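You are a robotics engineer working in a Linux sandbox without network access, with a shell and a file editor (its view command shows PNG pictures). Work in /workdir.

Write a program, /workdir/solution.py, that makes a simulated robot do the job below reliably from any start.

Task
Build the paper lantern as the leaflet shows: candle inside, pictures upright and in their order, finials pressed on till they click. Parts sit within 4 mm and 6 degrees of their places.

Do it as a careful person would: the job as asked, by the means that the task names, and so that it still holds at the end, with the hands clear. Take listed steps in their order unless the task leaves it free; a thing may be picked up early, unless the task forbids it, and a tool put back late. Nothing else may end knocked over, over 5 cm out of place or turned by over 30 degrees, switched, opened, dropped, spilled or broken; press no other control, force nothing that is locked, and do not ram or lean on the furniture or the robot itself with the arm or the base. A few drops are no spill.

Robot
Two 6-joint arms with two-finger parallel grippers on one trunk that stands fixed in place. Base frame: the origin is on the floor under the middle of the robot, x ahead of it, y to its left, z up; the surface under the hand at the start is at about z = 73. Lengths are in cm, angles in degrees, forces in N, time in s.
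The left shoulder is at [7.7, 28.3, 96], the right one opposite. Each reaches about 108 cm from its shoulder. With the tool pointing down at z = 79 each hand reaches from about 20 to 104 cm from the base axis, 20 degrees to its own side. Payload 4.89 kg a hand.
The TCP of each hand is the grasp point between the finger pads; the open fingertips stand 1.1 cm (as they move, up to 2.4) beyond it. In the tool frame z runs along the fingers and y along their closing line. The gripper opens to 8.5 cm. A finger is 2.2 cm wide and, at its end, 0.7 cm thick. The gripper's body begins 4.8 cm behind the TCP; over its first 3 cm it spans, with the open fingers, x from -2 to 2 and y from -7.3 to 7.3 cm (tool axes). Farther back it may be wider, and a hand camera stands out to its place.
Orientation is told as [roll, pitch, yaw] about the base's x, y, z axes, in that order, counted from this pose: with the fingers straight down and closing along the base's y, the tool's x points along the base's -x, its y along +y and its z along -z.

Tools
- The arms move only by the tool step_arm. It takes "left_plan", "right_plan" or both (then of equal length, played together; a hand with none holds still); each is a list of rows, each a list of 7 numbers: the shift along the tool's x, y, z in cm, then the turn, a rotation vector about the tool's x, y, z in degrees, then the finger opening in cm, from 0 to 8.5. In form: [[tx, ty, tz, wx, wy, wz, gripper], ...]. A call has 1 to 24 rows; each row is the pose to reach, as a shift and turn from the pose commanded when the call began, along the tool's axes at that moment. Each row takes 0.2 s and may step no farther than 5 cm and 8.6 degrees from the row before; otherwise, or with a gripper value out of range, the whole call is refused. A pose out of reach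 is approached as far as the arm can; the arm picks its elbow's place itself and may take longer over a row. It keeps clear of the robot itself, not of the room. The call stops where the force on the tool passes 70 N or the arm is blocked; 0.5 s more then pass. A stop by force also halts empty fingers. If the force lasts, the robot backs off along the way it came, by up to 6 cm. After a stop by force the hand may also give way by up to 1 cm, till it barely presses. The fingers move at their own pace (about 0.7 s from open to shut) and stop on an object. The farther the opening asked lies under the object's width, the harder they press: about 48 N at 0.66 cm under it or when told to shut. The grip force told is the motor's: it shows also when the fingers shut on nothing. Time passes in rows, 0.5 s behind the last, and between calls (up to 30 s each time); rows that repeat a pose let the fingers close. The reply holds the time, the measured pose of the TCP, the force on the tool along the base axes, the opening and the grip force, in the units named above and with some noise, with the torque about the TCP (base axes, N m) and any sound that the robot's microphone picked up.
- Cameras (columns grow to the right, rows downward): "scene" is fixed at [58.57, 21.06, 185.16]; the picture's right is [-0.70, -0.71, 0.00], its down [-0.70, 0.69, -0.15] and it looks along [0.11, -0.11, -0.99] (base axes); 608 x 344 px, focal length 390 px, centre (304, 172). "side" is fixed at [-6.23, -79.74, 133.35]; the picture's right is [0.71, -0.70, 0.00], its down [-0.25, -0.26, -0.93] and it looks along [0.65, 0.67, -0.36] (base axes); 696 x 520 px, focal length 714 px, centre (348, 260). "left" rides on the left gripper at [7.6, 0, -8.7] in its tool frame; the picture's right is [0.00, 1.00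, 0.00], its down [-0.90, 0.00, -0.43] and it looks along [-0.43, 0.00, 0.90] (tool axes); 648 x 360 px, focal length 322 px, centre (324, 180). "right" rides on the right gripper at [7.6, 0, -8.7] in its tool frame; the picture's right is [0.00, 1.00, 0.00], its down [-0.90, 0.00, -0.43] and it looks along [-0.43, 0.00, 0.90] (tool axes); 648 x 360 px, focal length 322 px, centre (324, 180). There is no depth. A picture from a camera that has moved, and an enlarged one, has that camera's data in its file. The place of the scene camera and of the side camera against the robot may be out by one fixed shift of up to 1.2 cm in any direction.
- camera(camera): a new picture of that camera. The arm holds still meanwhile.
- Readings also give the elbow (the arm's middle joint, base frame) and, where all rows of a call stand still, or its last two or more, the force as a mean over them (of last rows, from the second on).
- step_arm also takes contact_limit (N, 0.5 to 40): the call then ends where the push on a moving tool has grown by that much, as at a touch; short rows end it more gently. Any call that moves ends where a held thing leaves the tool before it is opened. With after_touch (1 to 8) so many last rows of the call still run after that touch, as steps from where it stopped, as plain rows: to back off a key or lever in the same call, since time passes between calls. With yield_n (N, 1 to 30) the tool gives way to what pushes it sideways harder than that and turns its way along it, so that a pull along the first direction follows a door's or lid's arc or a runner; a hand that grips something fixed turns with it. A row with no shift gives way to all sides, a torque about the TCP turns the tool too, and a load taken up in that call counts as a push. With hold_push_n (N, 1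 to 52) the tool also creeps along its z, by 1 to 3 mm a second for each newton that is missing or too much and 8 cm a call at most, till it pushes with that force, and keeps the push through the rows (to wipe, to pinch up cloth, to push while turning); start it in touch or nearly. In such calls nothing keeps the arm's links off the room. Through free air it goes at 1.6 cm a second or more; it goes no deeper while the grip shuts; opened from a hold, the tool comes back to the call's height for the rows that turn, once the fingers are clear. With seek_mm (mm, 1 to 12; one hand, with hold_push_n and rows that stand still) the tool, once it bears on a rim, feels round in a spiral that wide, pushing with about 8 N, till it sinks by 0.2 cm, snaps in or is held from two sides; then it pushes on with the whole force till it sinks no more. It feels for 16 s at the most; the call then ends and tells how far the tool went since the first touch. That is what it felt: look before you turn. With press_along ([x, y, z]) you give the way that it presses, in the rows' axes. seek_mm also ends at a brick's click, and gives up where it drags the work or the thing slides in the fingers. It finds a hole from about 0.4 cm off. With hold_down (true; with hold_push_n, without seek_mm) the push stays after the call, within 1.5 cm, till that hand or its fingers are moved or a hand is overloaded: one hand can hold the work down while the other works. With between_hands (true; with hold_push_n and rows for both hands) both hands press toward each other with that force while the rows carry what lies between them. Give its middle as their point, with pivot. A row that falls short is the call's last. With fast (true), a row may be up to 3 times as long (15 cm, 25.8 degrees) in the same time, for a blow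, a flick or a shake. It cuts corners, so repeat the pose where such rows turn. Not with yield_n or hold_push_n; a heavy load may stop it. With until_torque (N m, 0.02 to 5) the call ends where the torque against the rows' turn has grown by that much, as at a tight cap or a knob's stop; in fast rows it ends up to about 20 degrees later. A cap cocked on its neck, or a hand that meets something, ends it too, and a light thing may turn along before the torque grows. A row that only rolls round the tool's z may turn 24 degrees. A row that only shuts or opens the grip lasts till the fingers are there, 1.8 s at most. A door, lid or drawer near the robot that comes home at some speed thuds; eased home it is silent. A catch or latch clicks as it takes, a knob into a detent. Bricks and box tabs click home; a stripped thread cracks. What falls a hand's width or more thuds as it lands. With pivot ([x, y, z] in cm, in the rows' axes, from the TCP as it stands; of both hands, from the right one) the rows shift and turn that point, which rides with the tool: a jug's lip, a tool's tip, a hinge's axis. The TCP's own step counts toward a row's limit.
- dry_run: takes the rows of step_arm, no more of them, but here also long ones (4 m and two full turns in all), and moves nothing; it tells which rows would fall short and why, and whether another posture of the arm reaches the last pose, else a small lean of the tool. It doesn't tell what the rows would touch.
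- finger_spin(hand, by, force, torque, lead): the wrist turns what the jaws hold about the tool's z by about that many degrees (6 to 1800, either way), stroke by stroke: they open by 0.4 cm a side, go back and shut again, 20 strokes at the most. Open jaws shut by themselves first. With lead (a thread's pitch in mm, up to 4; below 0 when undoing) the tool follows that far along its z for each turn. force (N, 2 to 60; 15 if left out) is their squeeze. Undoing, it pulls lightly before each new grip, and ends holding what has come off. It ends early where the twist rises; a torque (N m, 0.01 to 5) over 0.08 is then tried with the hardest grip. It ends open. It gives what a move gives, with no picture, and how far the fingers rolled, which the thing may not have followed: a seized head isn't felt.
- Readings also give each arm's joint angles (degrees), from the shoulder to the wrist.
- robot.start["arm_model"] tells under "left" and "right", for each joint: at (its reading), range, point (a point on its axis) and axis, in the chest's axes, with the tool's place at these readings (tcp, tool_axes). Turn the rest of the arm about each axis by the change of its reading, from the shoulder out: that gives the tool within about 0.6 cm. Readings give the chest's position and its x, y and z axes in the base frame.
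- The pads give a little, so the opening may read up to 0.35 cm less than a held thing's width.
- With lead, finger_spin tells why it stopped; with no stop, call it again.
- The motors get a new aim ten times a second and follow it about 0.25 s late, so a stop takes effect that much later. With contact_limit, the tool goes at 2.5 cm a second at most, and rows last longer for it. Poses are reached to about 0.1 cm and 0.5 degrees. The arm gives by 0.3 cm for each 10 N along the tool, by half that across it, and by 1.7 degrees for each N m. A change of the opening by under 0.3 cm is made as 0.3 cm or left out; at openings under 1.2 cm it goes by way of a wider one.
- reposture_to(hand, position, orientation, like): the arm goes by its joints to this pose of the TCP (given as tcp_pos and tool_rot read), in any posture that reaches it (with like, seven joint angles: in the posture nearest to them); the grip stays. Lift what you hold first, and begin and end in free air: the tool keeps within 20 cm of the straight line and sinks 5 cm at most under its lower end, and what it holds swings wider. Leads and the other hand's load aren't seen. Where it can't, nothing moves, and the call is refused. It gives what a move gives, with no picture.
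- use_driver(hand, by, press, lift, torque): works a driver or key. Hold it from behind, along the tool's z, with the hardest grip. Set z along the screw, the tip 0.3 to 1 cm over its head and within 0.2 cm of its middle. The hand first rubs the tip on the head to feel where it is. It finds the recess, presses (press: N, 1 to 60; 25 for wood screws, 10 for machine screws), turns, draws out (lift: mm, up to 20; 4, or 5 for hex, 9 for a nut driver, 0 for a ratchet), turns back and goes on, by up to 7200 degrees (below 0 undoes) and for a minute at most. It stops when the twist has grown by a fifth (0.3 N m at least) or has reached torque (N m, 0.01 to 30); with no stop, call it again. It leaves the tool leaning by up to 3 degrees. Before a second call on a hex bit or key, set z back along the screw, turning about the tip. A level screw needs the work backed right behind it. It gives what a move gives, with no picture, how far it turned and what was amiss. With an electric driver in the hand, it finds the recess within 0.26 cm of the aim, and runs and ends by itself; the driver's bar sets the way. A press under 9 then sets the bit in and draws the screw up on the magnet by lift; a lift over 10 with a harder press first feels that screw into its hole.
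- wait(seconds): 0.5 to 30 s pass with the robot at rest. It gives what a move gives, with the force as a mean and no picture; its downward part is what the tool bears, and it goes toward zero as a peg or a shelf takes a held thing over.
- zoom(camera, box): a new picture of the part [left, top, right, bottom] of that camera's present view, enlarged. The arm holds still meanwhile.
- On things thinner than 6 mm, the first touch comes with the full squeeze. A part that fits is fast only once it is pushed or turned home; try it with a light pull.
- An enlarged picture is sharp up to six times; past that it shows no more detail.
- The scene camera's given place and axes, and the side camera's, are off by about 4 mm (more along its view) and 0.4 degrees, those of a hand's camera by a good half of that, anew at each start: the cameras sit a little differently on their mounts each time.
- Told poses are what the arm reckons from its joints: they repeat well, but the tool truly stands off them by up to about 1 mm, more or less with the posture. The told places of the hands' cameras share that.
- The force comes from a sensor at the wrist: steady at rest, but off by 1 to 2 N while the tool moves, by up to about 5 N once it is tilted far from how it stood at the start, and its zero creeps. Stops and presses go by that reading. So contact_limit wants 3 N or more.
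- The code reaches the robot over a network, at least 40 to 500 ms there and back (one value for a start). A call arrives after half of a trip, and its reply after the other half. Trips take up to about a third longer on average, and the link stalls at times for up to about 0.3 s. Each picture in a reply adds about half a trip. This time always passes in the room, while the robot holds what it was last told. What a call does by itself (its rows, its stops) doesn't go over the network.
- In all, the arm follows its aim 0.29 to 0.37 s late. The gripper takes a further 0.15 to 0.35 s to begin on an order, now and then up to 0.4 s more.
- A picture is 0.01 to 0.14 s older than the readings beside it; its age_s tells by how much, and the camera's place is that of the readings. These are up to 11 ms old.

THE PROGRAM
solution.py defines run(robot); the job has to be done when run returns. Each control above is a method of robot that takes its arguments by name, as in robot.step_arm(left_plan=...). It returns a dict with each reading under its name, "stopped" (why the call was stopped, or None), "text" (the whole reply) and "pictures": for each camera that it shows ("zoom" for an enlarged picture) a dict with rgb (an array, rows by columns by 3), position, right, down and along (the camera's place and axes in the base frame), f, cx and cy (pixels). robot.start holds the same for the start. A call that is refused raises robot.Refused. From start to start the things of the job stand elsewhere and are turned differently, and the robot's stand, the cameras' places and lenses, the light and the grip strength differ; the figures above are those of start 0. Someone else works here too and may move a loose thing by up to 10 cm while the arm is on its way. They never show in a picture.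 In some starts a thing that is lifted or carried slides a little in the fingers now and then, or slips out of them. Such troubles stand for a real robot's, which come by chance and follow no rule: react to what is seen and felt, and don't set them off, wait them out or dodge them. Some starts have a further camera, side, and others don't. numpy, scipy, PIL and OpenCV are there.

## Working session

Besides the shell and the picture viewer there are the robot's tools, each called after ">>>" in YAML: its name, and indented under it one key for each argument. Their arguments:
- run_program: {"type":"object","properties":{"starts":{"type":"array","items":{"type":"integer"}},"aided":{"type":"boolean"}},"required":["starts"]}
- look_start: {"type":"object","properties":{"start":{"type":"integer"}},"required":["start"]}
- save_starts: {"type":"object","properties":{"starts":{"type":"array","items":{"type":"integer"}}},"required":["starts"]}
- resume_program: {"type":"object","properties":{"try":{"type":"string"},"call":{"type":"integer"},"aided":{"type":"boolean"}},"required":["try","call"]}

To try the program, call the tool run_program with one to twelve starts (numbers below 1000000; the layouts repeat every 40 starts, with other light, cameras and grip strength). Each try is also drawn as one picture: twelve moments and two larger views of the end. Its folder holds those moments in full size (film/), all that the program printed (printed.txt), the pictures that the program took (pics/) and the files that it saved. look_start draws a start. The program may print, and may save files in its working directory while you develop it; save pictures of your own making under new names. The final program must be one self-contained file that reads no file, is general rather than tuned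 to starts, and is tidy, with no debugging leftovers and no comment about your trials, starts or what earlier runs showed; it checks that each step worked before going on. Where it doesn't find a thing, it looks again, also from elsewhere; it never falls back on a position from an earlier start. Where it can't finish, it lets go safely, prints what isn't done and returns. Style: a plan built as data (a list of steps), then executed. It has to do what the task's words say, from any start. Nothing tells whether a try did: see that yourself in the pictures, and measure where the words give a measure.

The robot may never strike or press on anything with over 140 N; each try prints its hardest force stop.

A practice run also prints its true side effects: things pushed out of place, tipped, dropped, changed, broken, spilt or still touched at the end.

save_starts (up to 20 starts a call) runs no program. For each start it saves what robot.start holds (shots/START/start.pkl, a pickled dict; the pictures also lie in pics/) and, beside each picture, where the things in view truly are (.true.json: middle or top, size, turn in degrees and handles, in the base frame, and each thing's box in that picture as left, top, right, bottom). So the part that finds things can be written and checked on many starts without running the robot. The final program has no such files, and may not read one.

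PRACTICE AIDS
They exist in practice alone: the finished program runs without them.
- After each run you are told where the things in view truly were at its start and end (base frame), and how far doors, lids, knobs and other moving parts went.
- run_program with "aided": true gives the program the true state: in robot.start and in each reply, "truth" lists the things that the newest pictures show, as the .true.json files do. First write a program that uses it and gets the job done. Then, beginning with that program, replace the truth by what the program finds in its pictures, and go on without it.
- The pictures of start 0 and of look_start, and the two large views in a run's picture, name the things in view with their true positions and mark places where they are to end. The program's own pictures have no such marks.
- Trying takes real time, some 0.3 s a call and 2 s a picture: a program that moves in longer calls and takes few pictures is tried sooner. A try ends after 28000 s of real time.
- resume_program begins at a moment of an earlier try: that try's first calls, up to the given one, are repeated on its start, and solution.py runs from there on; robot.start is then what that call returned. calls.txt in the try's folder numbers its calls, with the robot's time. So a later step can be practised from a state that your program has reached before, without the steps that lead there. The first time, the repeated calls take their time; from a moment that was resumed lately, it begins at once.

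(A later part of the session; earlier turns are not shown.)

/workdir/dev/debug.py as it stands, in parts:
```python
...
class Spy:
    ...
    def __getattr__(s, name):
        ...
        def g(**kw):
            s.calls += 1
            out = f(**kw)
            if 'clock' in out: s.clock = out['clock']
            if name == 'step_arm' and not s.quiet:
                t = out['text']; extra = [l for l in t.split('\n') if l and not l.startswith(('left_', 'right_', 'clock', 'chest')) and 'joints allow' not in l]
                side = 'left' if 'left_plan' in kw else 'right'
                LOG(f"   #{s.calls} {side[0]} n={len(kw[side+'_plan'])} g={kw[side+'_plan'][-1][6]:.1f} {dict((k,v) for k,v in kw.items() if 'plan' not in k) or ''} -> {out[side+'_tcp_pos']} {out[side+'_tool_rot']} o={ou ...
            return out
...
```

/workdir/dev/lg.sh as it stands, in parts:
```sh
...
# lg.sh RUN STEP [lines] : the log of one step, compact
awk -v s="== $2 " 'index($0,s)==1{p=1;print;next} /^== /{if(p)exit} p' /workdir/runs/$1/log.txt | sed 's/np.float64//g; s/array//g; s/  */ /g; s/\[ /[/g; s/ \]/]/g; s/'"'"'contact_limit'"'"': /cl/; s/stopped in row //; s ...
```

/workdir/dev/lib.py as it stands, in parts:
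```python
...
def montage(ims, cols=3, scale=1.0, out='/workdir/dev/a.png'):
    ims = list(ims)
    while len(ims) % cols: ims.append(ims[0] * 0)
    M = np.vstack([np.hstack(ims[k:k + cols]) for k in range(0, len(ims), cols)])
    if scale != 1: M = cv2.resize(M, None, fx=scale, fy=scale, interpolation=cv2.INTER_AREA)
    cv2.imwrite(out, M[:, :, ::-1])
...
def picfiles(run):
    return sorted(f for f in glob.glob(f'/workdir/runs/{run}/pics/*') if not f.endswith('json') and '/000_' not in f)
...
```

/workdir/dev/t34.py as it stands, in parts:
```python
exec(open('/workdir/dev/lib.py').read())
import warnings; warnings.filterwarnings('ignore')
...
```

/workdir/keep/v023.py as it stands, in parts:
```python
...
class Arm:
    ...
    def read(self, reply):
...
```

>>> run_program:
  starts: [122,123,124,125,126,127,128,129,130,131,132,133]

```text
start 122: the program ran to its end; ended at 1194 s after 634 calls; force stops 0; side effects: none; picture: runs/023_start122/film.png
truly, at the start (base frame, cm): lantern plinth middle [76.4, 18.5, 74.8], turned -169.0 degrees; lantern post middle [92.0, 54.5, 84.0], turned -90.0 degrees; lantern post middle [92.0, 48.5, 84.0], turned -90.0 degrees; lantern post middle [92.0, 42.5, 84.0], turned -90.0 degrees; lantern post middle [92.0, 36.5, 84.0], turned -90.0 degrees; plum panel middle [71.4, -9.2, 80.1], turned -92.0 degrees; lattice strip middle [78.7, -22.3, 75.1], turned -92.0 degrees; orchid panel middle [79.4, -9.5, 80.1], turned -92.0 degrees; lattice strip middle [74.7, -22.1, 75.1], turned -92.0 degrees; chrysanthemum panel middle [67.4, -9.0, 80.1], turned -92.0 degrees; lattice strip middle [70.7, -21.9, 75.1], turned -92.0 degrees; bamboo panel middle [75.4, -9.3, 80.1], turned -92.0 degrees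; lattice strip middle [66.7, -21.8, 75.1], turned -92.0 degrees; candle holder middle [84.8, 41.4, 74.5], turned -110.0 degrees; battery candle middle [77.2, 63.3, 77.0], turned -153.0 degrees; top frame middle [88.6, -21.3, 74.9], turned -92.0 degrees
truly, at the end (base frame, cm): lantern plinth middle [69.2, 11.0, 74.8], turned 175.0 degrees; lantern post middle [64.3, 17.0, 84.7], turned -95.0 degrees; lantern post middle [63.3, 6.0, 84.7], turned -95.0 degrees; lantern post middle [75.2, 16.0, 84.7], turned -96.0 degrees; lantern post middle [74.2, 5.1, 84.7], turned -95.0 degrees; plum panel middle [63.7, 11.5, 82.7], turned -95.0 degrees; lattice strip middle [63.7, 11.5, 91.1], turned -96.0 degrees; orchid panel middle [68.7, 5.6, 82.7], turned 175.0 degrees; lattice strip middle [69.8, 16.5, 91.1], turned -5.0 degrees; chrysanthemum panel middle [74.7, 10.6, 82.7], turned -95.0 degrees; lattice strip middle [74.7, 10.6, 91.1], turned -95.0 degrees; bamboo panel middle [69.8, 16.5, 82.7], turned -5.0 degrees; lattice strip middle [68.7, 5.6, 91.1], turned -5.0 degrees; candle holder middle [69.2, 11.1, 77.1], turned -129.0 degrees; battery candle middle [69.2, 11.0, 80.5], turned 142.0 degrees; top frame middle [69.2, 11.1, 93.5], turned -5.0 degrees
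the plinth is not between the fingers: looking for it
the lantern is built

start 123: the program ran to its end; ended at 1584 s after 712 calls; force stops 0; side effects: none; picture: runs/023_start123/film.png
truly, at the start (base frame, cm): lantern plinth middle [78.2, 3.0, 74.8], turned -7.0 degrees; lantern post middle [92.7, 45.8, 84.0], turned -88.0 degrees; lantern post middle [92.9, 39.8, 84.0], turned -88.0 degrees; lantern post middle [93.2, 33.8, 84.0], turned -88.0 degrees; lantern post middle [93.4, 27.8, 84.0], turned -88.0 degrees; plum panel middle [70.6, -20.0, 80.1], turned -92.0 degrees; lattice strip middle [78.1, -33.1, 75.1], turned -92.0 degrees; orchid panel middle [78.6, -20.3, 80.1], turned -92.0 degrees; lattice strip middle [74.1, -33.0, 75.1], turned -92.0 degrees; chrysanthemum panel middle [66.6, -19.9, 80.1], turned -92.0 degrees; lattice strip middle [70.1, -32.8, 75.1], turned -92.0 degrees; bamboo panel middle [74.6, -20.2, 80.1], turned -92.0 degrees; lattice strip middle [66.1, -32.7, 75.1], turned -92.0 degrees; candle holder middle [73.4, 26.8, 74.5], turned -151.0 degrees; battery candle middle [68.0, 39.1, 77.4], turned 135.0 degrees; top frame middle [87.9, -32.0, 74.9], turned -92.0 degrees
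truly, at the end (base frame, cm): lantern plinth middle [69.2, -0.1, 74.8], turned -11.0 degrees; lantern post middle [65.0, 6.3, 84.7], turned -101.0 degrees; lantern post middle [62.8, -4.5, 84.7], turned -101.0 degrees; lantern post middle [75.7, 4.2, 84.7], turned -101.0 degrees; lantern post middle [73.6, -6.6, 84.7], turned -101.0 degrees; plum panel middle [63.9, 0.9, 82.7], turned -101.0 degrees; lattice strip middle [63.9, 0.9, 91.1], turned -102.0 degrees; orchid panel middle [68.2, -5.6, 82.7], turned 169.0 degrees; lattice strip middle [70.4, 5.3, 91.1], turned -11.0 degrees; chrysanthemum panel middle [74.7, -1.2, 82.7], turned -101.0 degrees; lattice strip middle [74.7, -1.2, 91.1], turned -101.0 degrees; bamboo panel middle [70.4, 5.3, 82.7], turned -11.0 degrees; lattice strip middle [68.2, -5.5, 91.1], turned -11.0 degrees; candle holder middle [69.3, -0.2, 77.1], turned -177.0 degrees; battery candle middle [69.2, -0.2, 80.5], turned 113.0 degrees; top frame middle [69.3, -0.2, 93.5], turned -101.0 degrees
the finial could not be lined up with its seat: trying another hold
the finial is not as it was: looking for it
the lantern is built

start 124: the program ran to its end; ended at 1395 s after 587 calls; force stops 0; side effects: none; picture: runs/023_start124/film.png
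truly, at the start (base frame, cm): lantern plinth middle [82.1, 11.6, 74.8], turned 140.0 degrees; lantern post middle [96.6, 55.2, 84.0], turned -91.0 degrees; lantern post middle [96.5, 49.2, 84.0], turned -91.0 degrees; lantern post middle [96.3, 43.2, 84.0], turned -91.0 degrees; lantern post middle [96.2, 37.2, 84.0], turned -91.0 degrees; plum panel middle [77.0, -11.4, 80.1], turned -91.0 degrees; lattice strip middle [84.8, -24.3, 75.1], turned -91.0 degrees; orchid panel middle [85.0, -11.5, 80.1], turned -91.0 degrees; lattice strip middle [80.8, -24.3, 75.1], turned -91.0 degrees; chrysanthemum panel middle [73.0, -11.4, 80.1], turned -91.0 degrees; lattice strip middle [76.8, -24.2, 75.1], turned -91.0 degrees; bamboo panel middle [81.0, -11.5, 80.1], turned -91.0 degrees; lattice strip middle [72.8, -24.2, 75.1], turned -91.0 degrees; candle holder middle [81.9, 40.2, 74.5], turned 0.0 degrees; battery candle middle [89.0, 35.3, 77.4], turned -54.0 degrees; top frame middle [94.6, -23.0, 74.9], turned -91.0 degrees
truly, at the end (base frame, cm): lantern plinth middle [74.1, 8.6, 74.8], turned 170.0 degrees; lantern post middle [69.6, 14.9, 84.7], turned -99.0 degrees; lantern post middle [67.7, 4.1, 84.7], turned -101.0 degrees; lantern post middle [80.4, 13.0, 84.7], turned -100.0 degrees; lantern post middle [78.5, 2.2, 84.7], turned -100.0 degrees; plum panel middle [68.6, 9.4, 82.7], turned -100.0 degrees; lattice strip middle [68.6, 9.4, 91.1], turned -100.0 degrees; orchid panel middle [73.2, 3.1, 82.7], turned -10.0 degrees; lattice strip middle [75.0, 14.0, 91.1], turned -9.0 degrees; chrysanthemum panel middle [79.4, 7.6, 82.7], turned -100.0 degrees; lattice strip middle [79.5, 7.6, 91.1], turned -100.0 degrees; bamboo panel middle [75.0, 14.0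, 82.7], turned -9.0 degrees; lattice strip middle [73.2, 3.1, 91.1], turned -10.0 degrees; candle holder middle [74.1, 8.5, 77.1], turned -24.0 degrees; battery candle middle [74.1, 8.6, 80.5], turned -80.0 degrees; top frame middle [74.1, 8.5, 93.5], turned -100.0 degrees
the lantern is built

start 125: the program ran to its end; ended at 1319 s after 616 calls; force stops 0; side effects: none; picture: runs/023_start125/film.png
truly, at the start (base frame, cm): lantern plinth middle [83.8, 16.7, 74.8], turned 68.0 degrees; lantern post middle [91.2, 57.0, 84.0], turned -84.0 degrees; lantern post middle [91.9, 51.1, 84.0], turned -84.0 degrees; lantern post middle [92.5, 45.1, 84.0], turned -84.0 degrees; lantern post middle [93.2, 39.1, 84.0], turned -84.0 degrees; plum panel middle [70.6, -12.3, 80.1], turned -86.0 degrees; lattice strip middle [79.2, -24.6, 75.1], turned -86.0 degrees; orchid panel middle [78.6, -11.8, 80.1], turned -86.0 degrees; lattice strip middle [75.2, -24.9, 75.1], turned -86.0 degrees; chrysanthemum panel middle [66.6, -12.6, 80.1], turned -86.0 degrees; lattice strip middle [71.2, -25.1, 75.1], turned -86.0 degrees; bamboo panel middle [74.6, -12.1, 80.1], turned -86.0 degrees; lattice strip middle [67.3, -25.4, 75.1], turned -86.0 degrees; candle holder middle [79.0, 56.9, 74.5], turned -145.0 degrees; battery candle middle [85.4, 47.3, 77.4], turned 120.0 degrees; top frame middle [88.9, -22.6, 74.9], turned -86.0 degrees
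truly, at the end (base frame, cm): lantern plinth middle [69.9, 7.8, 74.8], turned 83.0 degrees; lantern post middle [65.1, 14.0, 84.7], turned -97.0 degrees; lantern post middle [63.8, 3.0, 84.7], turned -97.0 degrees; lantern post middle [76.0, 12.6, 84.7], turned -97.0 degrees; lantern post middle [74.7, 1.6, 84.7], turned -96.0 degrees; plum panel middle [64.4, 8.4, 82.7], turned -97.0 degrees; lattice strip middle [64.4, 8.4, 91.1], turned -97.0 degrees; orchid panel middle [69.3, 2.4, 82.7], turned 173.0 degrees; lattice strip middle [70.6, 13.2, 91.1], turned -7.0 degrees; chrysanthemum panel middle [75.4, 7.2, 82.7], turned -97.0 degrees; lattice strip middle [75.4, 7.2, 91.1], turned -97.0 degrees; bamboo panel middle [70.6, 13.2, 82.7], turned -7.0 degrees; lattice strip middle [69.2, 2.4, 91.1], turned -7.0 degrees; candle holder middle [69.9, 7.9, 77.1], turned 178.0 degrees; battery candle middle [69.9, 7.8, 80.5], turned 83.0 degrees; top frame middle [69.9, 7.8, 93.5], turned -98.0 degrees
the finial is not as it was: looking for it
the lantern is built

start 126: the program ran to its end; ended at 1244 s after 649 calls; force stops 0; side effects: none; picture: runs/023_start126/film.png
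truly, at the start (base frame, cm): lantern plinth middle [85.8, 18.5, 74.8], turned -58.0 degrees; lantern post middle [92.0, 59.5, 84.0], turned -90.0 degrees; lantern post middle [92.0, 53.5, 84.0], turned -90.0 degrees; lantern post middle [92.0, 47.5, 84.0], turned -90.0 degrees; lantern post middle [92.0, 41.5, 84.0], turned -90.0 degrees; plum panel middle [73.6, -4.5, 80.1], turned -98.0 degrees; lattice strip middle [79.8, -18.2, 75.1], turned -98.0 degrees; orchid panel middle [81.6, -5.6, 80.1], turned -98.0 degrees; lattice strip middle [75.8, -17.7, 75.1], turned -98.0 degrees; chrysanthemum panel middle [69.7, -4.0, 80.1], turned -98.0 degrees; lattice strip middle [71.8, -17.2, 75.1], turned -98.0 degrees; bamboo panel middle [77.6, -5.0, 80.1], turned -98.0 degrees; lattice strip middle [67.9, -16.7, 75.1], turned -98.0 degrees; candle holder middle [66.4, 68.0, 74.1], turned 16.0 degrees; battery candle middle [86.0, 49.7, 77.4], turned 12.0 degrees; top frame middle [89.7, -18.1, 74.9], turned -98.0 degrees
truly, at the end (base frame, cm): lantern plinth middle [69.2, 16.2, 74.8], turned -92.0 degrees; lantern post middle [63.9, 22.0, 84.7], turned -92.0 degrees; lantern post middle [63.5, 11.0, 84.7], turned -92.0 degrees; lantern post middle [74.9, 21.5, 84.7], turned -92.0 degrees; lantern post middle [74.5, 10.5, 84.7], turned -92.0 degrees; plum panel middle [63.7, 16.4, 82.7], turned -92.0 degrees; lattice strip middle [63.7, 16.4, 91.1], turned -93.0 degrees; orchid panel middle [69.1, 10.8, 82.7], turned 178.0 degrees; lattice strip middle [69.5, 21.8, 91.1], turned -2.0 degrees; chrysanthemum panel middle [74.7, 16.1, 82.7], turned -92.0 degrees; lattice strip middle [74.7, 16.1, 91.1], turned -92.0 degrees; bamboo panel middle [69.5, 21.7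, 82.7], turned -2.0 degrees; lattice strip middle [69.1, 10.8, 91.1], turned 178.0 degrees; candle holder middle [69.3, 16.2, 77.1], turned -46.0 degrees; battery candle middle [69.3, 16.2, 80.5], turned -21.0 degrees; top frame middle [69.2, 16.3, 93.5], turned -92.0 degrees
the finial is not between the fingers: looking for it
the lantern is built

start 127: the program ran to its end; ended at 1205 s after 646 calls; force stops 0; side effects: none; picture: runs/023_start127/film.png
truly, at the start (base frame, cm): lantern plinth middle [83.8, 0.8, 74.8], turned 75.0 degrees; lantern post middle [92.0, 39.5, 84.0], turned -90.0 degrees; lantern post middle [92.0, 33.5, 84.0], turned -90.0 degrees; lantern post middle [92.0, 27.5, 84.0], turned -90.0 degrees; lantern post middle [92.0, 21.5, 84.0], turned -90.0 degrees; plum panel middle [70.1, -25.3, 80.1], turned -84.0 degrees; lattice strip middle [79.4, -37.1, 75.1], turned -84.0 degrees; orchid panel middle [78.1, -24.4, 80.1], turned -84.0 degrees; lattice strip middle [75.4, -37.6, 75.1], turned -84.0 degrees; chrysanthemum panel middle [66.2, -25.7, 80.1], turned -84.0 degrees; lattice strip middle [71.4, -38.0, 75.1], turned -84.0 degrees; bamboo panel middle [74.1, -24.8, 80.1], turned -84.0 degrees; lattice strip middle [67.4, -38.5, 75.1], turned -84.0 degrees; candle holder middle [82.3, 38.9, 74.5], turned 98.0 degrees; battery candle middle [67.1, 24.4, 77.4], turned -146.0 degrees; top frame middle [88.9, -34.7, 74.9], turned -84.0 degrees
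truly, at the end (base frame, cm): lantern plinth middle [69.2, -5.3, 74.8], turned 75.0 degrees; lantern post middle [65.3, 1.4, 84.7], turned -105.0 degrees; lantern post middle [62.4, -9.3, 84.7], turned -105.0 degrees; lantern post middle [75.9, -1.4, 84.7], turned -105.0 degrees; lantern post middle [73.1, -12.1, 84.7], turned -105.0 degrees; plum panel middle [63.8, -4.0, 82.7], turned -105.0 degrees; lattice strip middle [63.8, -3.9, 91.1], turned -105.0 degrees; orchid panel middle [67.8, -10.7, 82.7], turned -15.0 degrees; lattice strip middle [70.6, 0.0, 91.1], turned -15.0 degrees; chrysanthemum panel middle [74.5, -6.7, 82.7], turned -105.0 degrees; lattice strip middle [74.5, -6.7, 91.1], turned -105.0 degrees; bamboo panel middle [70.6, 0.0, 82.7], turned -15.0 degrees; lattice strip middle [67.8, -10.7, 91.1], turned -15.0 degrees; candle holder middle [69.1, -5.3, 77.1], turned 69.0 degrees; battery candle middle [69.1, -5.3, 80.5], turned -176.0 degrees; top frame middle [69.2, -5.3, 93.5], turned -105.0 degrees
the lantern is built

start 128: the program ran to its end; ended at 1291 s after 630 calls; force stops 0; side effects: none; picture: runs/023_start128/film.png
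truly, at the start (base frame, cm): lantern plinth middle [87.5, 3.4, 74.8], turned 19.0 degrees; lantern post middle [102.0, 39.5, 84.0], turned -90.0 degrees; lantern post middle [102.0, 33.5, 84.0], turned -90.0 degrees; lantern post middle [102.0, 27.5, 84.0], turned -90.0 degrees; lantern post middle [102.0, 21.5, 84.0], turned -90.0 degrees; plum panel middle [80.9, -25.3, 80.1], turned -92.0 degrees; lattice strip middle [88.2, -38.4, 75.1], turned -92.0 degrees; orchid panel middle [88.9, -25.6, 80.1], turned -92.0 degrees; lattice strip middle [84.2, -38.3, 75.1], turned -92.0 degrees; chrysanthemum panel middle [76.9, -25.2, 80.1], turned -92.0 degrees; lattice strip middle [80.2, -38.1, 75.1], turned -92.0 degrees; bamboo panel middle [84.9, -25.5, 80.1], turned -92.0 degrees; lattice strip middle [76.2, -38.0, 75.1], turned -92.0 degrees; candle holder middle [76.7, 20.4, 74.5], turned -105.0 degrees; battery candle middle [74.3, 48.4, 77.0], turned 128.0 degrees; top frame middle [98.1, -37.4, 74.9], turned -92.0 degrees
truly, at the end (base frame, cm): lantern plinth middle [79.1, -4.7, 74.8], turned -18.0 degrees; lantern post middle [75.6, 2.2, 84.7], turned -108.0 degrees; lantern post middle [72.2, -8.2, 84.7], turned -108.0 degrees; lantern post middle [82.6, -11.6, 84.7], turned -108.0 degrees; lantern post middle [86.0, -1.2, 84.7], turned -109.0 degrees; plum panel middle [73.8, -3.0, 82.7], turned -108.0 degrees; lattice strip middle [73.9, -3.0, 91.1], turned -108.0 degrees; orchid panel middle [77.4, -9.9, 82.7], turned -18.0 degrees; lattice strip middle [80.8, 0.5, 91.1], turned -18.0 degrees; chrysanthemum panel middle [84.3, -6.4, 82.7], turned -108.0 degrees; lattice strip middle [84.3, -6.4, 91.1], turned -108.0 degrees; bamboo panel middle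 [80.8, 0.5, 82.7], turned -18.0 degrees; lattice strip middle [77.5, -9.9, 91.1], turned -18.0 degrees; candle holder middle [79.1, -4.7, 77.1], turned -123.0 degrees; battery candle middle [79.1, -4.7, 80.5], turned 64.0 degrees; top frame middle [79.1, -4.7, 93.5], turned -108.0 degrees
the finial is not between the fingers: looking for it
the lantern is built

start 129: the program ran to its end; ended at 1286 s after 636 calls; force stops 0; side effects: none; picture: runs/023_start129/film.png
truly, at the start (base frame, cm): lantern plinth middle [87.6, 4.4, 74.8], turned 86.0 degrees; lantern post middle [92.0, 49.5, 84.0], turned -90.0 degrees; lantern post middle [92.0, 43.5, 84.0], turned -90.0 degrees; lantern post middle [92.0, 37.5, 84.0], turned -90.0 degrees; lantern post middle [92.0, 31.5, 84.0], turned -90.0 degrees; plum panel middle [72.9, -15.9, 80.1], turned -91.0 degrees; lattice strip middle [80.6, -28.8, 75.1], turned -91.0 degrees; orchid panel middle [80.9, -16.0, 80.1], turned -91.0 degrees; lattice strip middle [76.6, -28.7, 75.1], turned -91.0 degrees; chrysanthemum panel middle [68.9, -15.8, 80.1], turned -91.0 degrees; lattice strip middle [72.6, -28.7, 75.1], turned -91.0 degrees; bamboo panel middle [76.9, -16.0, 80.1], turned -91.0 degrees; lattice strip middle [68.6, -28.6, 75.1], turned -91.0 degrees; candle holder middle [74.8, 49.3, 74.5], turned 0.0 degrees; battery candle middle [78.0, 58.5, 77.0], turned 165.0 degrees; top frame middle [90.4, -27.6, 74.9], turned -91.0 degrees
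truly, at the end (base frame, cm): lantern plinth middle [69.2, 4.3, 74.8], turned 81.0 degrees; lantern post middle [64.7, 10.6, 84.7], turned -99.0 degrees; lantern post middle [62.9, -0.3, 84.7], turned -100.0 degrees; lantern post middle [75.5, 8.9, 84.7], turned -99.0 degrees; lantern post middle [73.8, -2.0, 84.7], turned -99.0 degrees; plum panel middle [63.8, 5.2, 82.7], turned -99.0 degrees; lattice strip middle [63.8, 5.2, 91.1], turned -99.0 degrees; orchid panel middle [68.4, -1.2, 82.7], turned 171.0 degrees; lattice strip middle [70.2, 9.7, 91.1], turned -9.0 degrees; chrysanthemum panel middle [74.7, 3.5, 82.7], turned -99.0 degrees; lattice strip middle [74.7, 3.5, 91.1], turned -99.0 degrees; bamboo panel middle [70.1, 9.7, 82.7], turned -9.0 degrees; lattice strip middle [68.4, -1.2, 91.1], turned -9.0 degrees; candle holder middle [69.1, 4.2, 77.1], turned -37.0 degrees; battery candle middle [69.1, 4.2, 80.5], turned 96.0 degrees; top frame middle [69.2, 4.3, 93.5], turned -99.0 degrees
the holder has left the fingers: looking for it
the lantern is built

start 130: the program ran to its end; ended at 1452 s after 722 calls; force stops 0; side effects: none; picture: runs/023_start130/film.png
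truly, at the start (base frame, cm): lantern plinth middle [87.7, -11.8, 74.8], turned -167.0 degrees; lantern post middle [92.0, 29.5, 84.0], turned -90.0 degrees; lantern post middle [92.0, 23.5, 84.0], turned -90.0 degrees; lantern post middle [92.0, 17.5, 84.0], turned -90.0 degrees; lantern post middle [92.0, 11.5, 84.0], turned -90.0 degrees; plum panel middle [72.1, -35.4, 80.1], turned -92.0 degrees; lattice strip middle [79.7, -48.4, 75.1], turned -92.0 degrees; orchid panel middle [80.1, -35.6, 80.1], turned -92.0 degrees; lattice strip middle [75.7, -48.3, 75.1], turned -92.0 degrees; chrysanthemum panel middle [68.1, -35.3, 80.1], turned -92.0 degrees; lattice strip middle [71.7, -48.1, 75.1], turned -92.0 degrees; bamboo panel middle [76.1, -35.5, 80.1], turned -92.0 degrees; lattice strip middle [67.7, -48.0, 75.1], turned -92.0 degrees; candle holder middle [75.5, 12.8, 74.5], turned 176.0 degrees; battery candle middle [70.8, 38.9, 77.0], turned -8.0 degrees; top frame middle [89.5, -47.2, 74.9], turned -92.0 degrees
truly, at the end (base frame, cm): lantern plinth middle [69.3, -14.9, 74.8], turned 159.0 degrees; lantern post middle [66.0, -7.9, 84.7], turned -110.0 degrees; lantern post middle [62.2, -18.2, 84.7], turned -111.0 degrees; lantern post middle [76.4, -11.7, 84.7], turned -111.0 degrees; lantern post middle [72.5, -22.0, 84.7], turned -111.0 degrees; plum panel middle [64.1, -13.1, 82.7], turned -110.0 degrees; lattice strip middle [64.2, -13.1, 91.1], turned -110.0 degrees; orchid panel middle [67.4, -20.1, 82.7], turned -20.0 degrees; lattice strip middle [71.2, -9.8, 91.1], turned -21.0 degrees; chrysanthemum panel middle [74.4, -16.9, 82.7], turned -110.0 degrees; lattice strip middle [74.4, -16.9, 91.1], turned -111.0 degrees; bamboo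 panel middle [71.1, -9.8, 82.7], turned -20.0 degrees; lattice strip middle [67.4, -20.1, 91.1], turned -20.0 degrees; candle holder middle [69.3, -14.9, 77.1], turned 157.0 degrees; battery candle middle [69.4, -14.9, 80.5], turned -89.0 degrees; top frame middle [69.3, -15.0, 93.5], turned -111.0 degrees
the holder has left the fingers: looking for it
the finial has left the fingers: looking for it
the finial is not as it was: looking for it
the lantern is built

start 131: the program ran to its end; ended at 1338 s after 642 calls; force stops 0; side effects: none; picture: runs/023_start131/film.png
truly, at the start (base frame, cm): lantern plinth middle [90.1, 10.3, 74.8], turned 2.0 degrees; lantern post middle [91.2, 43.8, 84.0], turned -89.0 degrees; lantern post middle [91.3, 37.8, 84.0], turned -89.0 degrees; lantern post middle [91.4, 31.8, 84.0], turned -89.0 degrees; lantern post middle [91.5, 25.8, 84.0], turned -89.0 degrees; plum panel middle [71.8, -22.4, 80.1], turned -98.0 degrees; lattice strip middle [77.7, -36.2, 75.1], turned -98.0 degrees; orchid panel middle [79.7, -23.6, 80.1], turned -98.0 degrees; lattice strip middle [73.8, -35.6, 75.1], turned -98.0 degrees; chrysanthemum panel middle [67.8, -21.8, 80.1], turned -98.0 degrees; lattice strip middle [69.8, -35.0, 75.1], turned -98.0 degrees; bamboo panel middle [75.8, -23.0, 80.1], turned -98.0 degrees; lattice strip middle [65.8, -34.4, 75.1], turned -98.0 degrees; candle holder middle [83.8, 42.0, 74.5], turned -1.0 degrees; battery candle middle [74.9, 38.0, 77.4], turned 138.0 degrees; top frame middle [87.6, -36.2, 74.9], turned -98.0 degrees
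truly, at the end (base frame, cm): lantern plinth middle [69.3, -1.7, 74.8], turned -12.0 degrees; lantern post middle [65.0, 4.8, 84.7], turned -102.0 degrees; lantern post middle [62.7, -5.9, 84.7], turned -102.0 degrees; lantern post middle [75.8, 2.5, 84.7], turned -102.0 degrees; lantern post middle [73.5, -8.3, 84.7], turned -102.0 degrees; plum panel middle [63.8, -0.5, 82.7], turned -102.0 degrees; lattice strip middle [63.9, -0.5, 91.1], turned -102.0 degrees; orchid panel middle [68.1, -7.1, 82.7], turned 168.0 degrees; lattice strip middle [70.4, 3.7, 91.1], turned -12.0 degrees; chrysanthemum panel middle [74.7, -2.8, 82.7], turned -102.0 degrees; lattice strip middle [74.7, -2.8, 91.1], turned -102.0 degrees; bamboo panel middle [70.4, 3.7, 82.7], turned -12.0 degrees; lattice strip middle [68.1, -7.1, 91.1], turned -12.0 degrees; candle holder middle [69.3, -1.8, 77.1], turned -28.0 degrees; battery candle middle [69.3, -1.7, 80.5], turned 110.0 degrees; top frame middle [69.3, -1.7, 93.5], turned -102.0 degrees
the lantern is built

start 132: the program ran to its end; ended at 1320 s after 653 calls; force stops 0; side effects: none; picture: runs/023_start132/film.png
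truly, at the start (base frame, cm): lantern plinth middle [78.7, -7.5, 74.8], turned 7.0 degrees; lantern post middle [90.6, 27.7, 84.0], turned -86.0 degrees; lantern post middle [91.1, 21.7, 84.0], turned -86.0 degrees; lantern post middle [91.5, 15.7, 84.0], turned -86.0 degrees; lantern post middle [92.0, 9.8, 84.0], turned -86.0 degrees; plum panel middle [69.8, -34.5, 80.1], turned -88.0 degrees; lattice strip middle [78.1, -47.1, 75.1], turned -88.0 degrees; orchid panel middle [77.8, -34.3, 80.1], turned -88.0 degrees; lattice strip middle [74.1, -47.2, 75.1], turned -88.0 degrees; chrysanthemum panel middle [65.8, -34.6, 80.1], turned -88.0 degrees; lattice strip middle [70.1, -47.3, 75.1], turned -88.0 degrees; bamboo panel middle [73.8, -34.4, 80.1], turned -88.0 degrees; lattice strip middle [66.1, -47.4, 75.1], turned -88.0 degrees; candle holder middle [84.5, 37.6, 74.1], turned -111.0 degrees; battery candle middle [74.5, 25.7, 77.4], turned 44.0 degrees; top frame middle [87.8, -45.4, 74.9], turned -88.0 degrees
truly, at the end (base frame, cm): lantern plinth middle [69.0, -14.5, 74.8], turned -21.0 degrees; lantern post middle [61.9, -17.6, 84.7], turned -111.0 degrees; lantern post middle [76.1, -11.4, 84.7], turned -111.0 degrees; lantern post middle [65.9, -7.4, 84.7], turned -111.0 degrees; lantern post middle [72.2, -21.7, 84.7], turned -111.0 degrees; plum panel middle [63.9, -12.5, 82.7], turned -111.0 degrees; lattice strip middle [63.9, -12.5, 91.1], turned -111.0 degrees; orchid panel middle [66.9, -19.6, 82.7], turned -21.0 degrees; lattice strip middle [71.1, -9.4, 91.1], turned -22.0 degrees; chrysanthemum panel middle [74.2, -16.5, 82.7], turned -111.0 degrees; lattice strip middle [74.1, -16.6, 91.1], turned -111.0 degrees; bamboo panel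 middle [71.0, -9.4, 82.7], turned -21.0 degrees; lattice strip middle [67.0, -19.7, 91.1], turned -22.0 degrees; candle holder middle [69.1, -14.5, 77.1], turned 167.0 degrees; battery candle middle [69.0, -14.5, 80.5], turned 7.0 degrees; top frame middle [69.1, -14.5, 93.5], turned -111.0 degrees
the frame has left the fingers: looking for it
the frame is not as it was: looking for it
the lantern is built

start 133: the program ran to its end; ended at 1317 s after 713 calls; force stops 0; side effects: none; picture: runs/023_start133/film.png
truly, at the start (base frame, cm): lantern plinth middle [80.6, 20.7, 74.8], turned -60.0 degrees; lantern post middle [97.0, 59.5, 84.0], turned -90.0 degrees; lantern post middle [97.0, 53.5, 84.0], turned -90.0 degrees; lantern post middle [97.0, 47.5, 84.0], turned -90.0 degrees; lantern post middle [97.0, 41.5, 84.0], turned -90.0 degrees; plum panel middle [77.1, -4.1, 80.1], turned -92.0 degrees; lattice strip middle [84.5, -17.2, 75.1], turned -92.0 degrees; orchid panel middle [85.1, -4.4, 80.1], turned -92.0 degrees; lattice strip middle [80.5, -17.1, 75.1], turned -92.0 degrees; chrysanthemum panel middle [73.1, -4.0, 80.1], turned -92.0 degrees; lattice strip middle [76.5, -16.9, 75.1], turned -92.0 degrees; bamboo panel middle [81.1, -4.3, 80.1], turned -92.0 degrees; lattice strip middle [72.5, -16.8, 75.1], turned -92.0 degrees; candle holder middle [79.5, 61.0, 74.5], turned 75.0 degrees; battery candle middle [79.8, 68.6, 77.0], turned -59.0 degrees; top frame middle [94.4, -16.1, 74.9], turned -92.0 degrees
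truly, at the end (base frame, cm): lantern plinth middle [74.1, 16.7, 74.8], turned -94.0 degrees; lantern post middle [69.0, 22.6, 84.7], turned -94.0 degrees; lantern post middle [68.2, 11.6, 84.7], turned -94.0 degrees; lantern post middle [79.9, 21.8, 84.7], turned -94.0 degrees; lantern post middle [79.2, 10.8, 84.7], turned -94.0 degrees; plum panel middle [68.5, 17.1, 82.7], turned -94.0 degrees; lattice strip middle [68.6, 17.0, 91.1], turned -94.0 degrees; orchid panel middle [73.7, 11.2, 82.7], turned 176.0 degrees; lattice strip middle [79.5, 16.3, 91.1], turned -94.0 degrees; chrysanthemum panel middle [79.6, 16.4, 82.7], turned -94.0 degrees; lattice strip middle [73.7, 11.2, 91.1], turned -4.0 degrees; bamboo panel middle [74.5, 22.2, 82.7], turned -4.0 degrees; lattice strip middle [74.5, 22.2, 91.1], turned -4.0 degrees; candle holder middle [74.1, 16.7, 77.1], turned 40.0 degrees; battery candle middle [74.0, 16.7, 80.5], turned -124.0 degrees; top frame middle [74.1, 16.7, 93.5], turned -94.0 degrees
the finial could not be lined up with its seat: trying another hold
the finial is not as it was: looking for it
the lantern is built
```

```bash
cd /workdir; mkdir -p keep; cat src/[a-z]_*.py > keep/v023.py; cat > dev/ends.py <<'E'
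import sys,glob,re
exec(open('/workdir/dev/lib.py').read())
ims=[]
for d in sorted(glob.glob(f'/workdir/runs/{sys.argv[1]}_start*')):
    run=d.split('/')[-1]; im=cv2.imread(picfiles(run)[-1])[:,:,::-1]
    im=np.ascontiguousarray((255*(cv2.resize(im,(648,360))/255.)**0.7).astype(np.uint8)); cv2.putText(im,run[4:],(8,30),0,1,(255,255,0),2); ims.append(im)
montage(ims,4,0.5)
E
python dev/ends.py 023; for d in runs/023_*; do echo -n "${d#runs/023_start}: "; awk '/^== 1[789] |^== 20 /{s=$2} /heard: snap/{if(s)printf "%s ",s} /heard: pop/{printf "POP "} /^== 21/{s=""}' $d/log.txt; echo -n "| "; done; echo; ls runs/023_start122 runs/023_start122/film
```

```text
122: 17 18 19 20 POP 20 | 123: 17 18 POP 18 19 POP 19 20 POP 20 | 124: 17 18 19 20 POP 20 | 125: 17 18 19 POP 19 20 POP 20 | 126: 17 18 19 20 POP 20 | 127: 17 18 19 POP 19 20 POP 20 | 128: 17 18 19 POP 19 20 POP 20 | 129: 17 18 19 POP 19 20 | 130: 17 POP 17 18 19 POP 19 20 POP 20 | 131: 17 18 19 POP 19 20 | 132: 17 18 19 20 | 133: 17 18 POP 18 19 POP 19 20 POP 20 | 
runs/023_start122:
calls.txt
film
film.png
fits.pkl
log.txt
pics
printed.txt
solution.py
state0.pkl
state1.pkl
state10.pkl
state11.pkl
state12.pkl
state13.pkl
state14.pkl
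state15.pkl
state16.pkl
state17.pkl
state18.pkl
state19.pkl
state2.pkl
state20.pkl
state21.pkl
state22.pkl
state3.pkl
state4.pkl
state5.pkl
state6.pkl
state7.pkl
state8.pkl
state9.pkl

runs/023_start122/film:
00_0s.png
01_44s.png
02_105s.png
03_148s.png
04_208s.png
05_296s.png
06_374s.png
07_518s.png
08_709s.png
09_880s.png
10_1029s.png
11_1194s.png
```

View /workdir/dev/a.png

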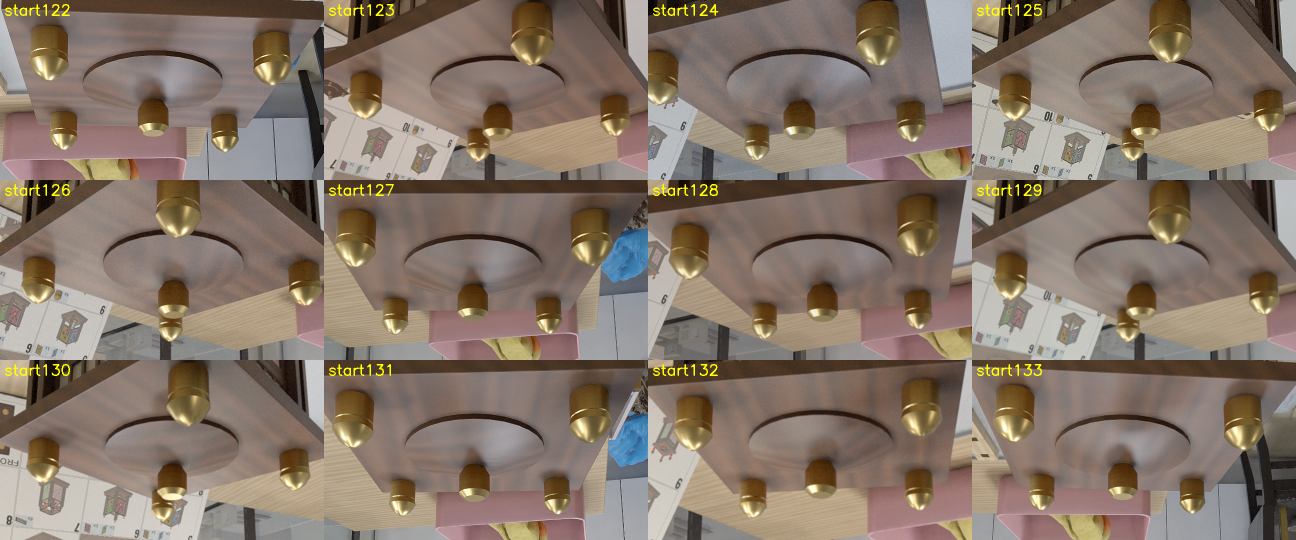

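```bash
cd /workdir; for r in 123 133; do grep -B26 -m1 "could not be lined" runs/023_start$r/log.txt | sed 's/np.float64//g; s/array//g; s/  */ /g; s/\[ /[/g; s/ \]/]/g; s/'"'"'contact_limit'"'"': /cl/; s/stopped in row //; s/, /,/g' | cut -c1-150; done
```

```text
 fit221 [176,177] finial 0.53 [-0.06 0.04 0.62 -0.32 -3.56 1.45] | plinth+ 0.89 [-0.01 -0.06 -0.01 0. 0. -0.09]
 fit222 [176,177] finial 0.08 [-0.01 0. 0.02 -0. -0.28 0.01] | plinth+ 0.89 [-0. -0.07 -0.01 0. 0. -0.07]
 #573 l n=2 g=0.0 -> [64.33,7.44,102.88] [5.4,-79.9,-61.0] o=1.85 F=[-1.1,-5.0,-0.1] 
 #574 r n=6 g=8.5 -> [61.66,-5.82,106.9] [0.0,-52.3,75.0] o=8.52 F=[-2.1,-0.1,-1.1] 
 fit223 [178,179] finial 0.42 [0.33 -0.05 0.04 0.08 0.42 -0.58] | plinth+ 0.89 [0. -0.06 -0.04 0. 0. 0.46]
 fit224 [178,179] finial 0.45 [-0.67 -0.01 -0.03 0.1 -2.58 -0.44] | plinth+ 0.89 [-0. -0.05 -0.04 0. 0. 0.47]
 fit225 [178,179] finial 0.53 [0.24 0.08 0.56 -0.35 -0.22 2.07] | plinth+ 0.95 [0.03 0.02 -0.05 0. 0. 0.18]
 fit226 [178,179] finial 0.67 [0.48 -0.02 -0.5 0.07 5.33 -0.68] | plinth+ 0.89 [0.04 0.01 -0.05 0. 0. 0.26]
 #577 l n=4 g=0.0 -> [64.31,7.41,105.56] [5.2,-79.9,-60.4] o=1.85 F=[-1.3,-5.9,0.1] 
 #578 l n=2 g=0.0 {cl6} -> [64.67,7.0,105.49] [15.1,-84.6,-70.2] o=1.85 F=[-1.7,-5.7,0.6] 
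 #579 l n=1 g=0.0 {cl6} -> [64.68,7.0,105.51] [15.4,-84.6,-70.4] o=1.85 F=[-1.7,-5.8,0.8] 
 fit227 [180,181] finial 0.42 [-0.12 0.04 -0.03 0.01 0.4 1.04] | plinth+ 0.83 [-0.08 0.09 -0.01 0. 0. -0.2]
 fit228 [182,183] finial 0.39 [-0.12 0.01 -0.1 0.01 1.65 0.19] | plinth+ 0.84 [0.03 -0.06 -0.01 0. 0. 0.13]
 fit229 [182,183] finial 0.31 [-0.01 -0. -0.02 0. 0.17 -0.02] | plinth+ 0.93 [0.05 -0.06 0. 0. 0. 0.09]
 fit230 [182,183] finial 0.88 [0.66 -0.04 -0.34 -0.04 3.92 -1.33] | plinth+ 0.81 [0.1 0. 0.01 0. 0. 0.21]
 #584 l n=5 g=0.0 -> [64.67,6.98,108.55] [15.4,-84.6,-70.4] o=1.85 F=[-1.8,-6.0,1.1] 
 #585 l n=2 g=0.0 {cl6} -> [64.87,6.81,108.56] [77.1,-86.7,-132.2] o=1.85 F=[-2.0,-6.3,-0.2] 
 #586 l n=1 g=0.0 {cl6} -> [64.87,6.8,108.54] [77.1,-86.7,-132.1] o=1.85 F=[-2.2,-6.3,-0.1] 
 fit231 [184,185] finial 0.26 [0.03 -0. -0.01 -0. -0.07 -0.04] | plinth+ 0.88 [-0.09 0.06 -0.01 0. 0. -0.22]
 fit232 [186,187] finial 0.25 [0.02 -0. 0. -0. -0.2 -0.03] | plinth+ 0.86 [0.05 -0.09 -0. 0. 0. 0.16]
 fit233 [186,187] finial 0.33 [0. -0. -0.01 -0. 0.12 0.01] | plinth+ 0.92 [0.05 -0.1 0. 0. 0. 0.15]
 fit234 [186,187] finial 0.85 [0.71 -0.04 -0.28 -0.19 3.63 -1.75] | plinth+ 0.81 [0.09 -0.05 0.01 0. 0. 0.22]
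 #591 l n=4 g=0.0 -> [64.88,6.79,111.5] [77.0,-86.7,-132.1] o=1.85 F=[-1.3,-5.5,0.0] 
 #592 l n=2 g=0.0 {cl6} -> [65.01,6.58,111.53] [118.5,-84.5,-173.3] o=1.85 F=[-1.7,-6.3,0.3] 
 #593 l n=1 g=0.0 {cl6} -> [65.0,6.58,111.53] [118.4,-84.5,-173.3] o=1.85 F=[-1.7,-6.5,-0.2] 
 fit235 [188,189] finial 0.26 [-0. 0. -0.01 0. 0.08 0.03] | plinth+ 0.88 [-0.09 0.05 -0.01 0. 0. -0.19]
 !! the finial could not be lined up with its seat: trying another hold
 #547 l n=13 g=0.0 {cl8} -> [66.47,11.36,96.57] [176.8,-82.7,-165.9] o=1.83 F=[2.4,-1.7,0.7] 8 (left hand): the force on the tool changed 
 lower finial left 1.43 (0,0.08,0)
 #548 l n=2 g=0.0 -> [66.48,11.34,96.8] [172.9,-82.9,-162.1] o=1.83 F=[2.3,-1.8,-1.4] 
 fit170 [177,178] finial 0.79 [0.02 0.02 -0.03 -0.02 -0.27 0.24] | plinth+ 0.85 [-0. -0.01 -0.06 0. 0. -0.05]
 fit171 [177,178] finial 0.66 [-0.13 0.06 0.09 -0.09 -0.35 0.38] | plinth+ 0.89 [-0.01 -0.01 -0.07 0. 0. -0.04]
 fit172 [177,178] finial 0.30 [0.03 0.03 0.04 -0.03 -0.02 0.25] | plinth+ 0.89 [-0.01 -0.01 -0.07 0. 0. -0.05]
 fit173 [177,178] finial 0.84 [0.16 0.07 -0.23 0.03 1.02 0.99] | plinth+ 0.87 [-0. -0.01 -0.06 0. 0. 0.03]
 #551 l n=5 g=0.0 -> [66.47,11.36,100.61] [172.8,-83.0,-162.0] o=1.83 F=[1.6,-2.1,-1.8] 
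 #552 l n=1 g=0.0 {cl6} -> [66.76,11.18,100.62] [179.9,-81.9,-169.1] o=1.83 F=[1.3,-1.9,-1.9] 
 fit174 [179,180] finial 0.31 [0.04 -0.01 0.02 -0.01 0.11 -0.16] | plinth+ 0.87 [-0.05 -0.05 -0.1 0. 0. -0.28]
 fit175 [181,182] finial 0.32 [0.04 -0.01 0.03 -0.01 0.03 -0.1] | plinth+ 0.88 [0.01 -0.02 -0.09 0. 0. -0.04]
 fit176 [181,182] finial 0.37 [0.55 0.03 0.14 0.03 -1.57 0.52] | plinth+ 0.91 [0.03 -0.02 -0.08 0. 0. -0.02]
 fit177 [181,182] finial 0.42 [0.26 -0.05 -0.06 -0.1 -1.69 -1.25] | plinth+ 0.92 [0.04 -0.02 -0.08 0. 0. 0.01]
 fit178 [181,182] finial 0.20 [0. -0. 0.03 0. -0.52 -0.01] | plinth+ 0.91 [0.01 -0.04 -0.1 0. 0. -0.21]
 #557 l n=2 g=0.0 -> [66.69,11.17,101.89] [179.8,-82.0,-168.9] o=1.83 F=[1.9,-1.5,-1.3] 
 #558 r n=5 g=8.5 -> [74.65,0.69,106.96] [-0.1,-52.4,119.7] o=8.5 F=[0.5,-0.8,-1.1] 
 fit179 [183,184] finial 0.58 [0.32 -0.04 0.04 -0.08 1.61 -0.81] | plinth+ 0.94 [-0.07 0.03 -0.1 0. 0. 0.2]
 fit180 [183,184] finial 0.53 [-0.48 0.02 0.16 0.02 1.7 0.13] | plinth+ 0.93 [-0.05 0. -0.1 0. 0. 0.04]
 fit181 [183,184] finial 0.60 [0.23 -0.03 -0.18 -0.17 3.74 -1.01] | plinth+ 0.92 [-0.04 0.04 -0.09 0. 0. 0.4]
 fit182 [183,184] finial 0.48 [0.08 -0.06 -0.22 -0.27 2.56 -1.93] | plinth+ 0.90 [-0.07 0.12 -0.1 0. 0. 0.37]
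 #561 l n=2 g=0.0 -> [66.81,11.26,104.46] [175.7,-78.2,-164.9] o=1.83 F=[2.3,-2.0,-0.9] 
 #562 r n=5 g=8.5 -> [68.28,-0.96,106.94] [-0.4,-52.6,90.1] o=8.5 F=[0.9,-1.6,-0.5] 
 fit183 [185,186] finial 0.49 [0.6 0.03 0.38 0.05 -3.97 0.48] | plinth+ 0.86 [-0.05 -0.1 -0.04 0. 0. -0.62]
 fit184 [185,186] finial 0.54 [-0.32 -0.01 -0.04 -0.04 3.92 -0.27] | plinth+ 0.86 [-0.06 -0.09 -0.01 0. 0. -0.51]
 fit185 [185,186] finial 0.44 [0.46 -0.03 0. -0.15 -1.18 -0.97] | plinth+ 0.92 [-0.02 -0.04 -0.03 0. 0. -0.22]
 fit186 [185,186] finial 0.53 [0.03 0. -0.33 0. 4.71 0.02] | plinth+ 0.87 [-0.02 -0.1 -0.03 0. 0. -0.48]
 !! the finial could not be lined up with its seat: trying another hold
```

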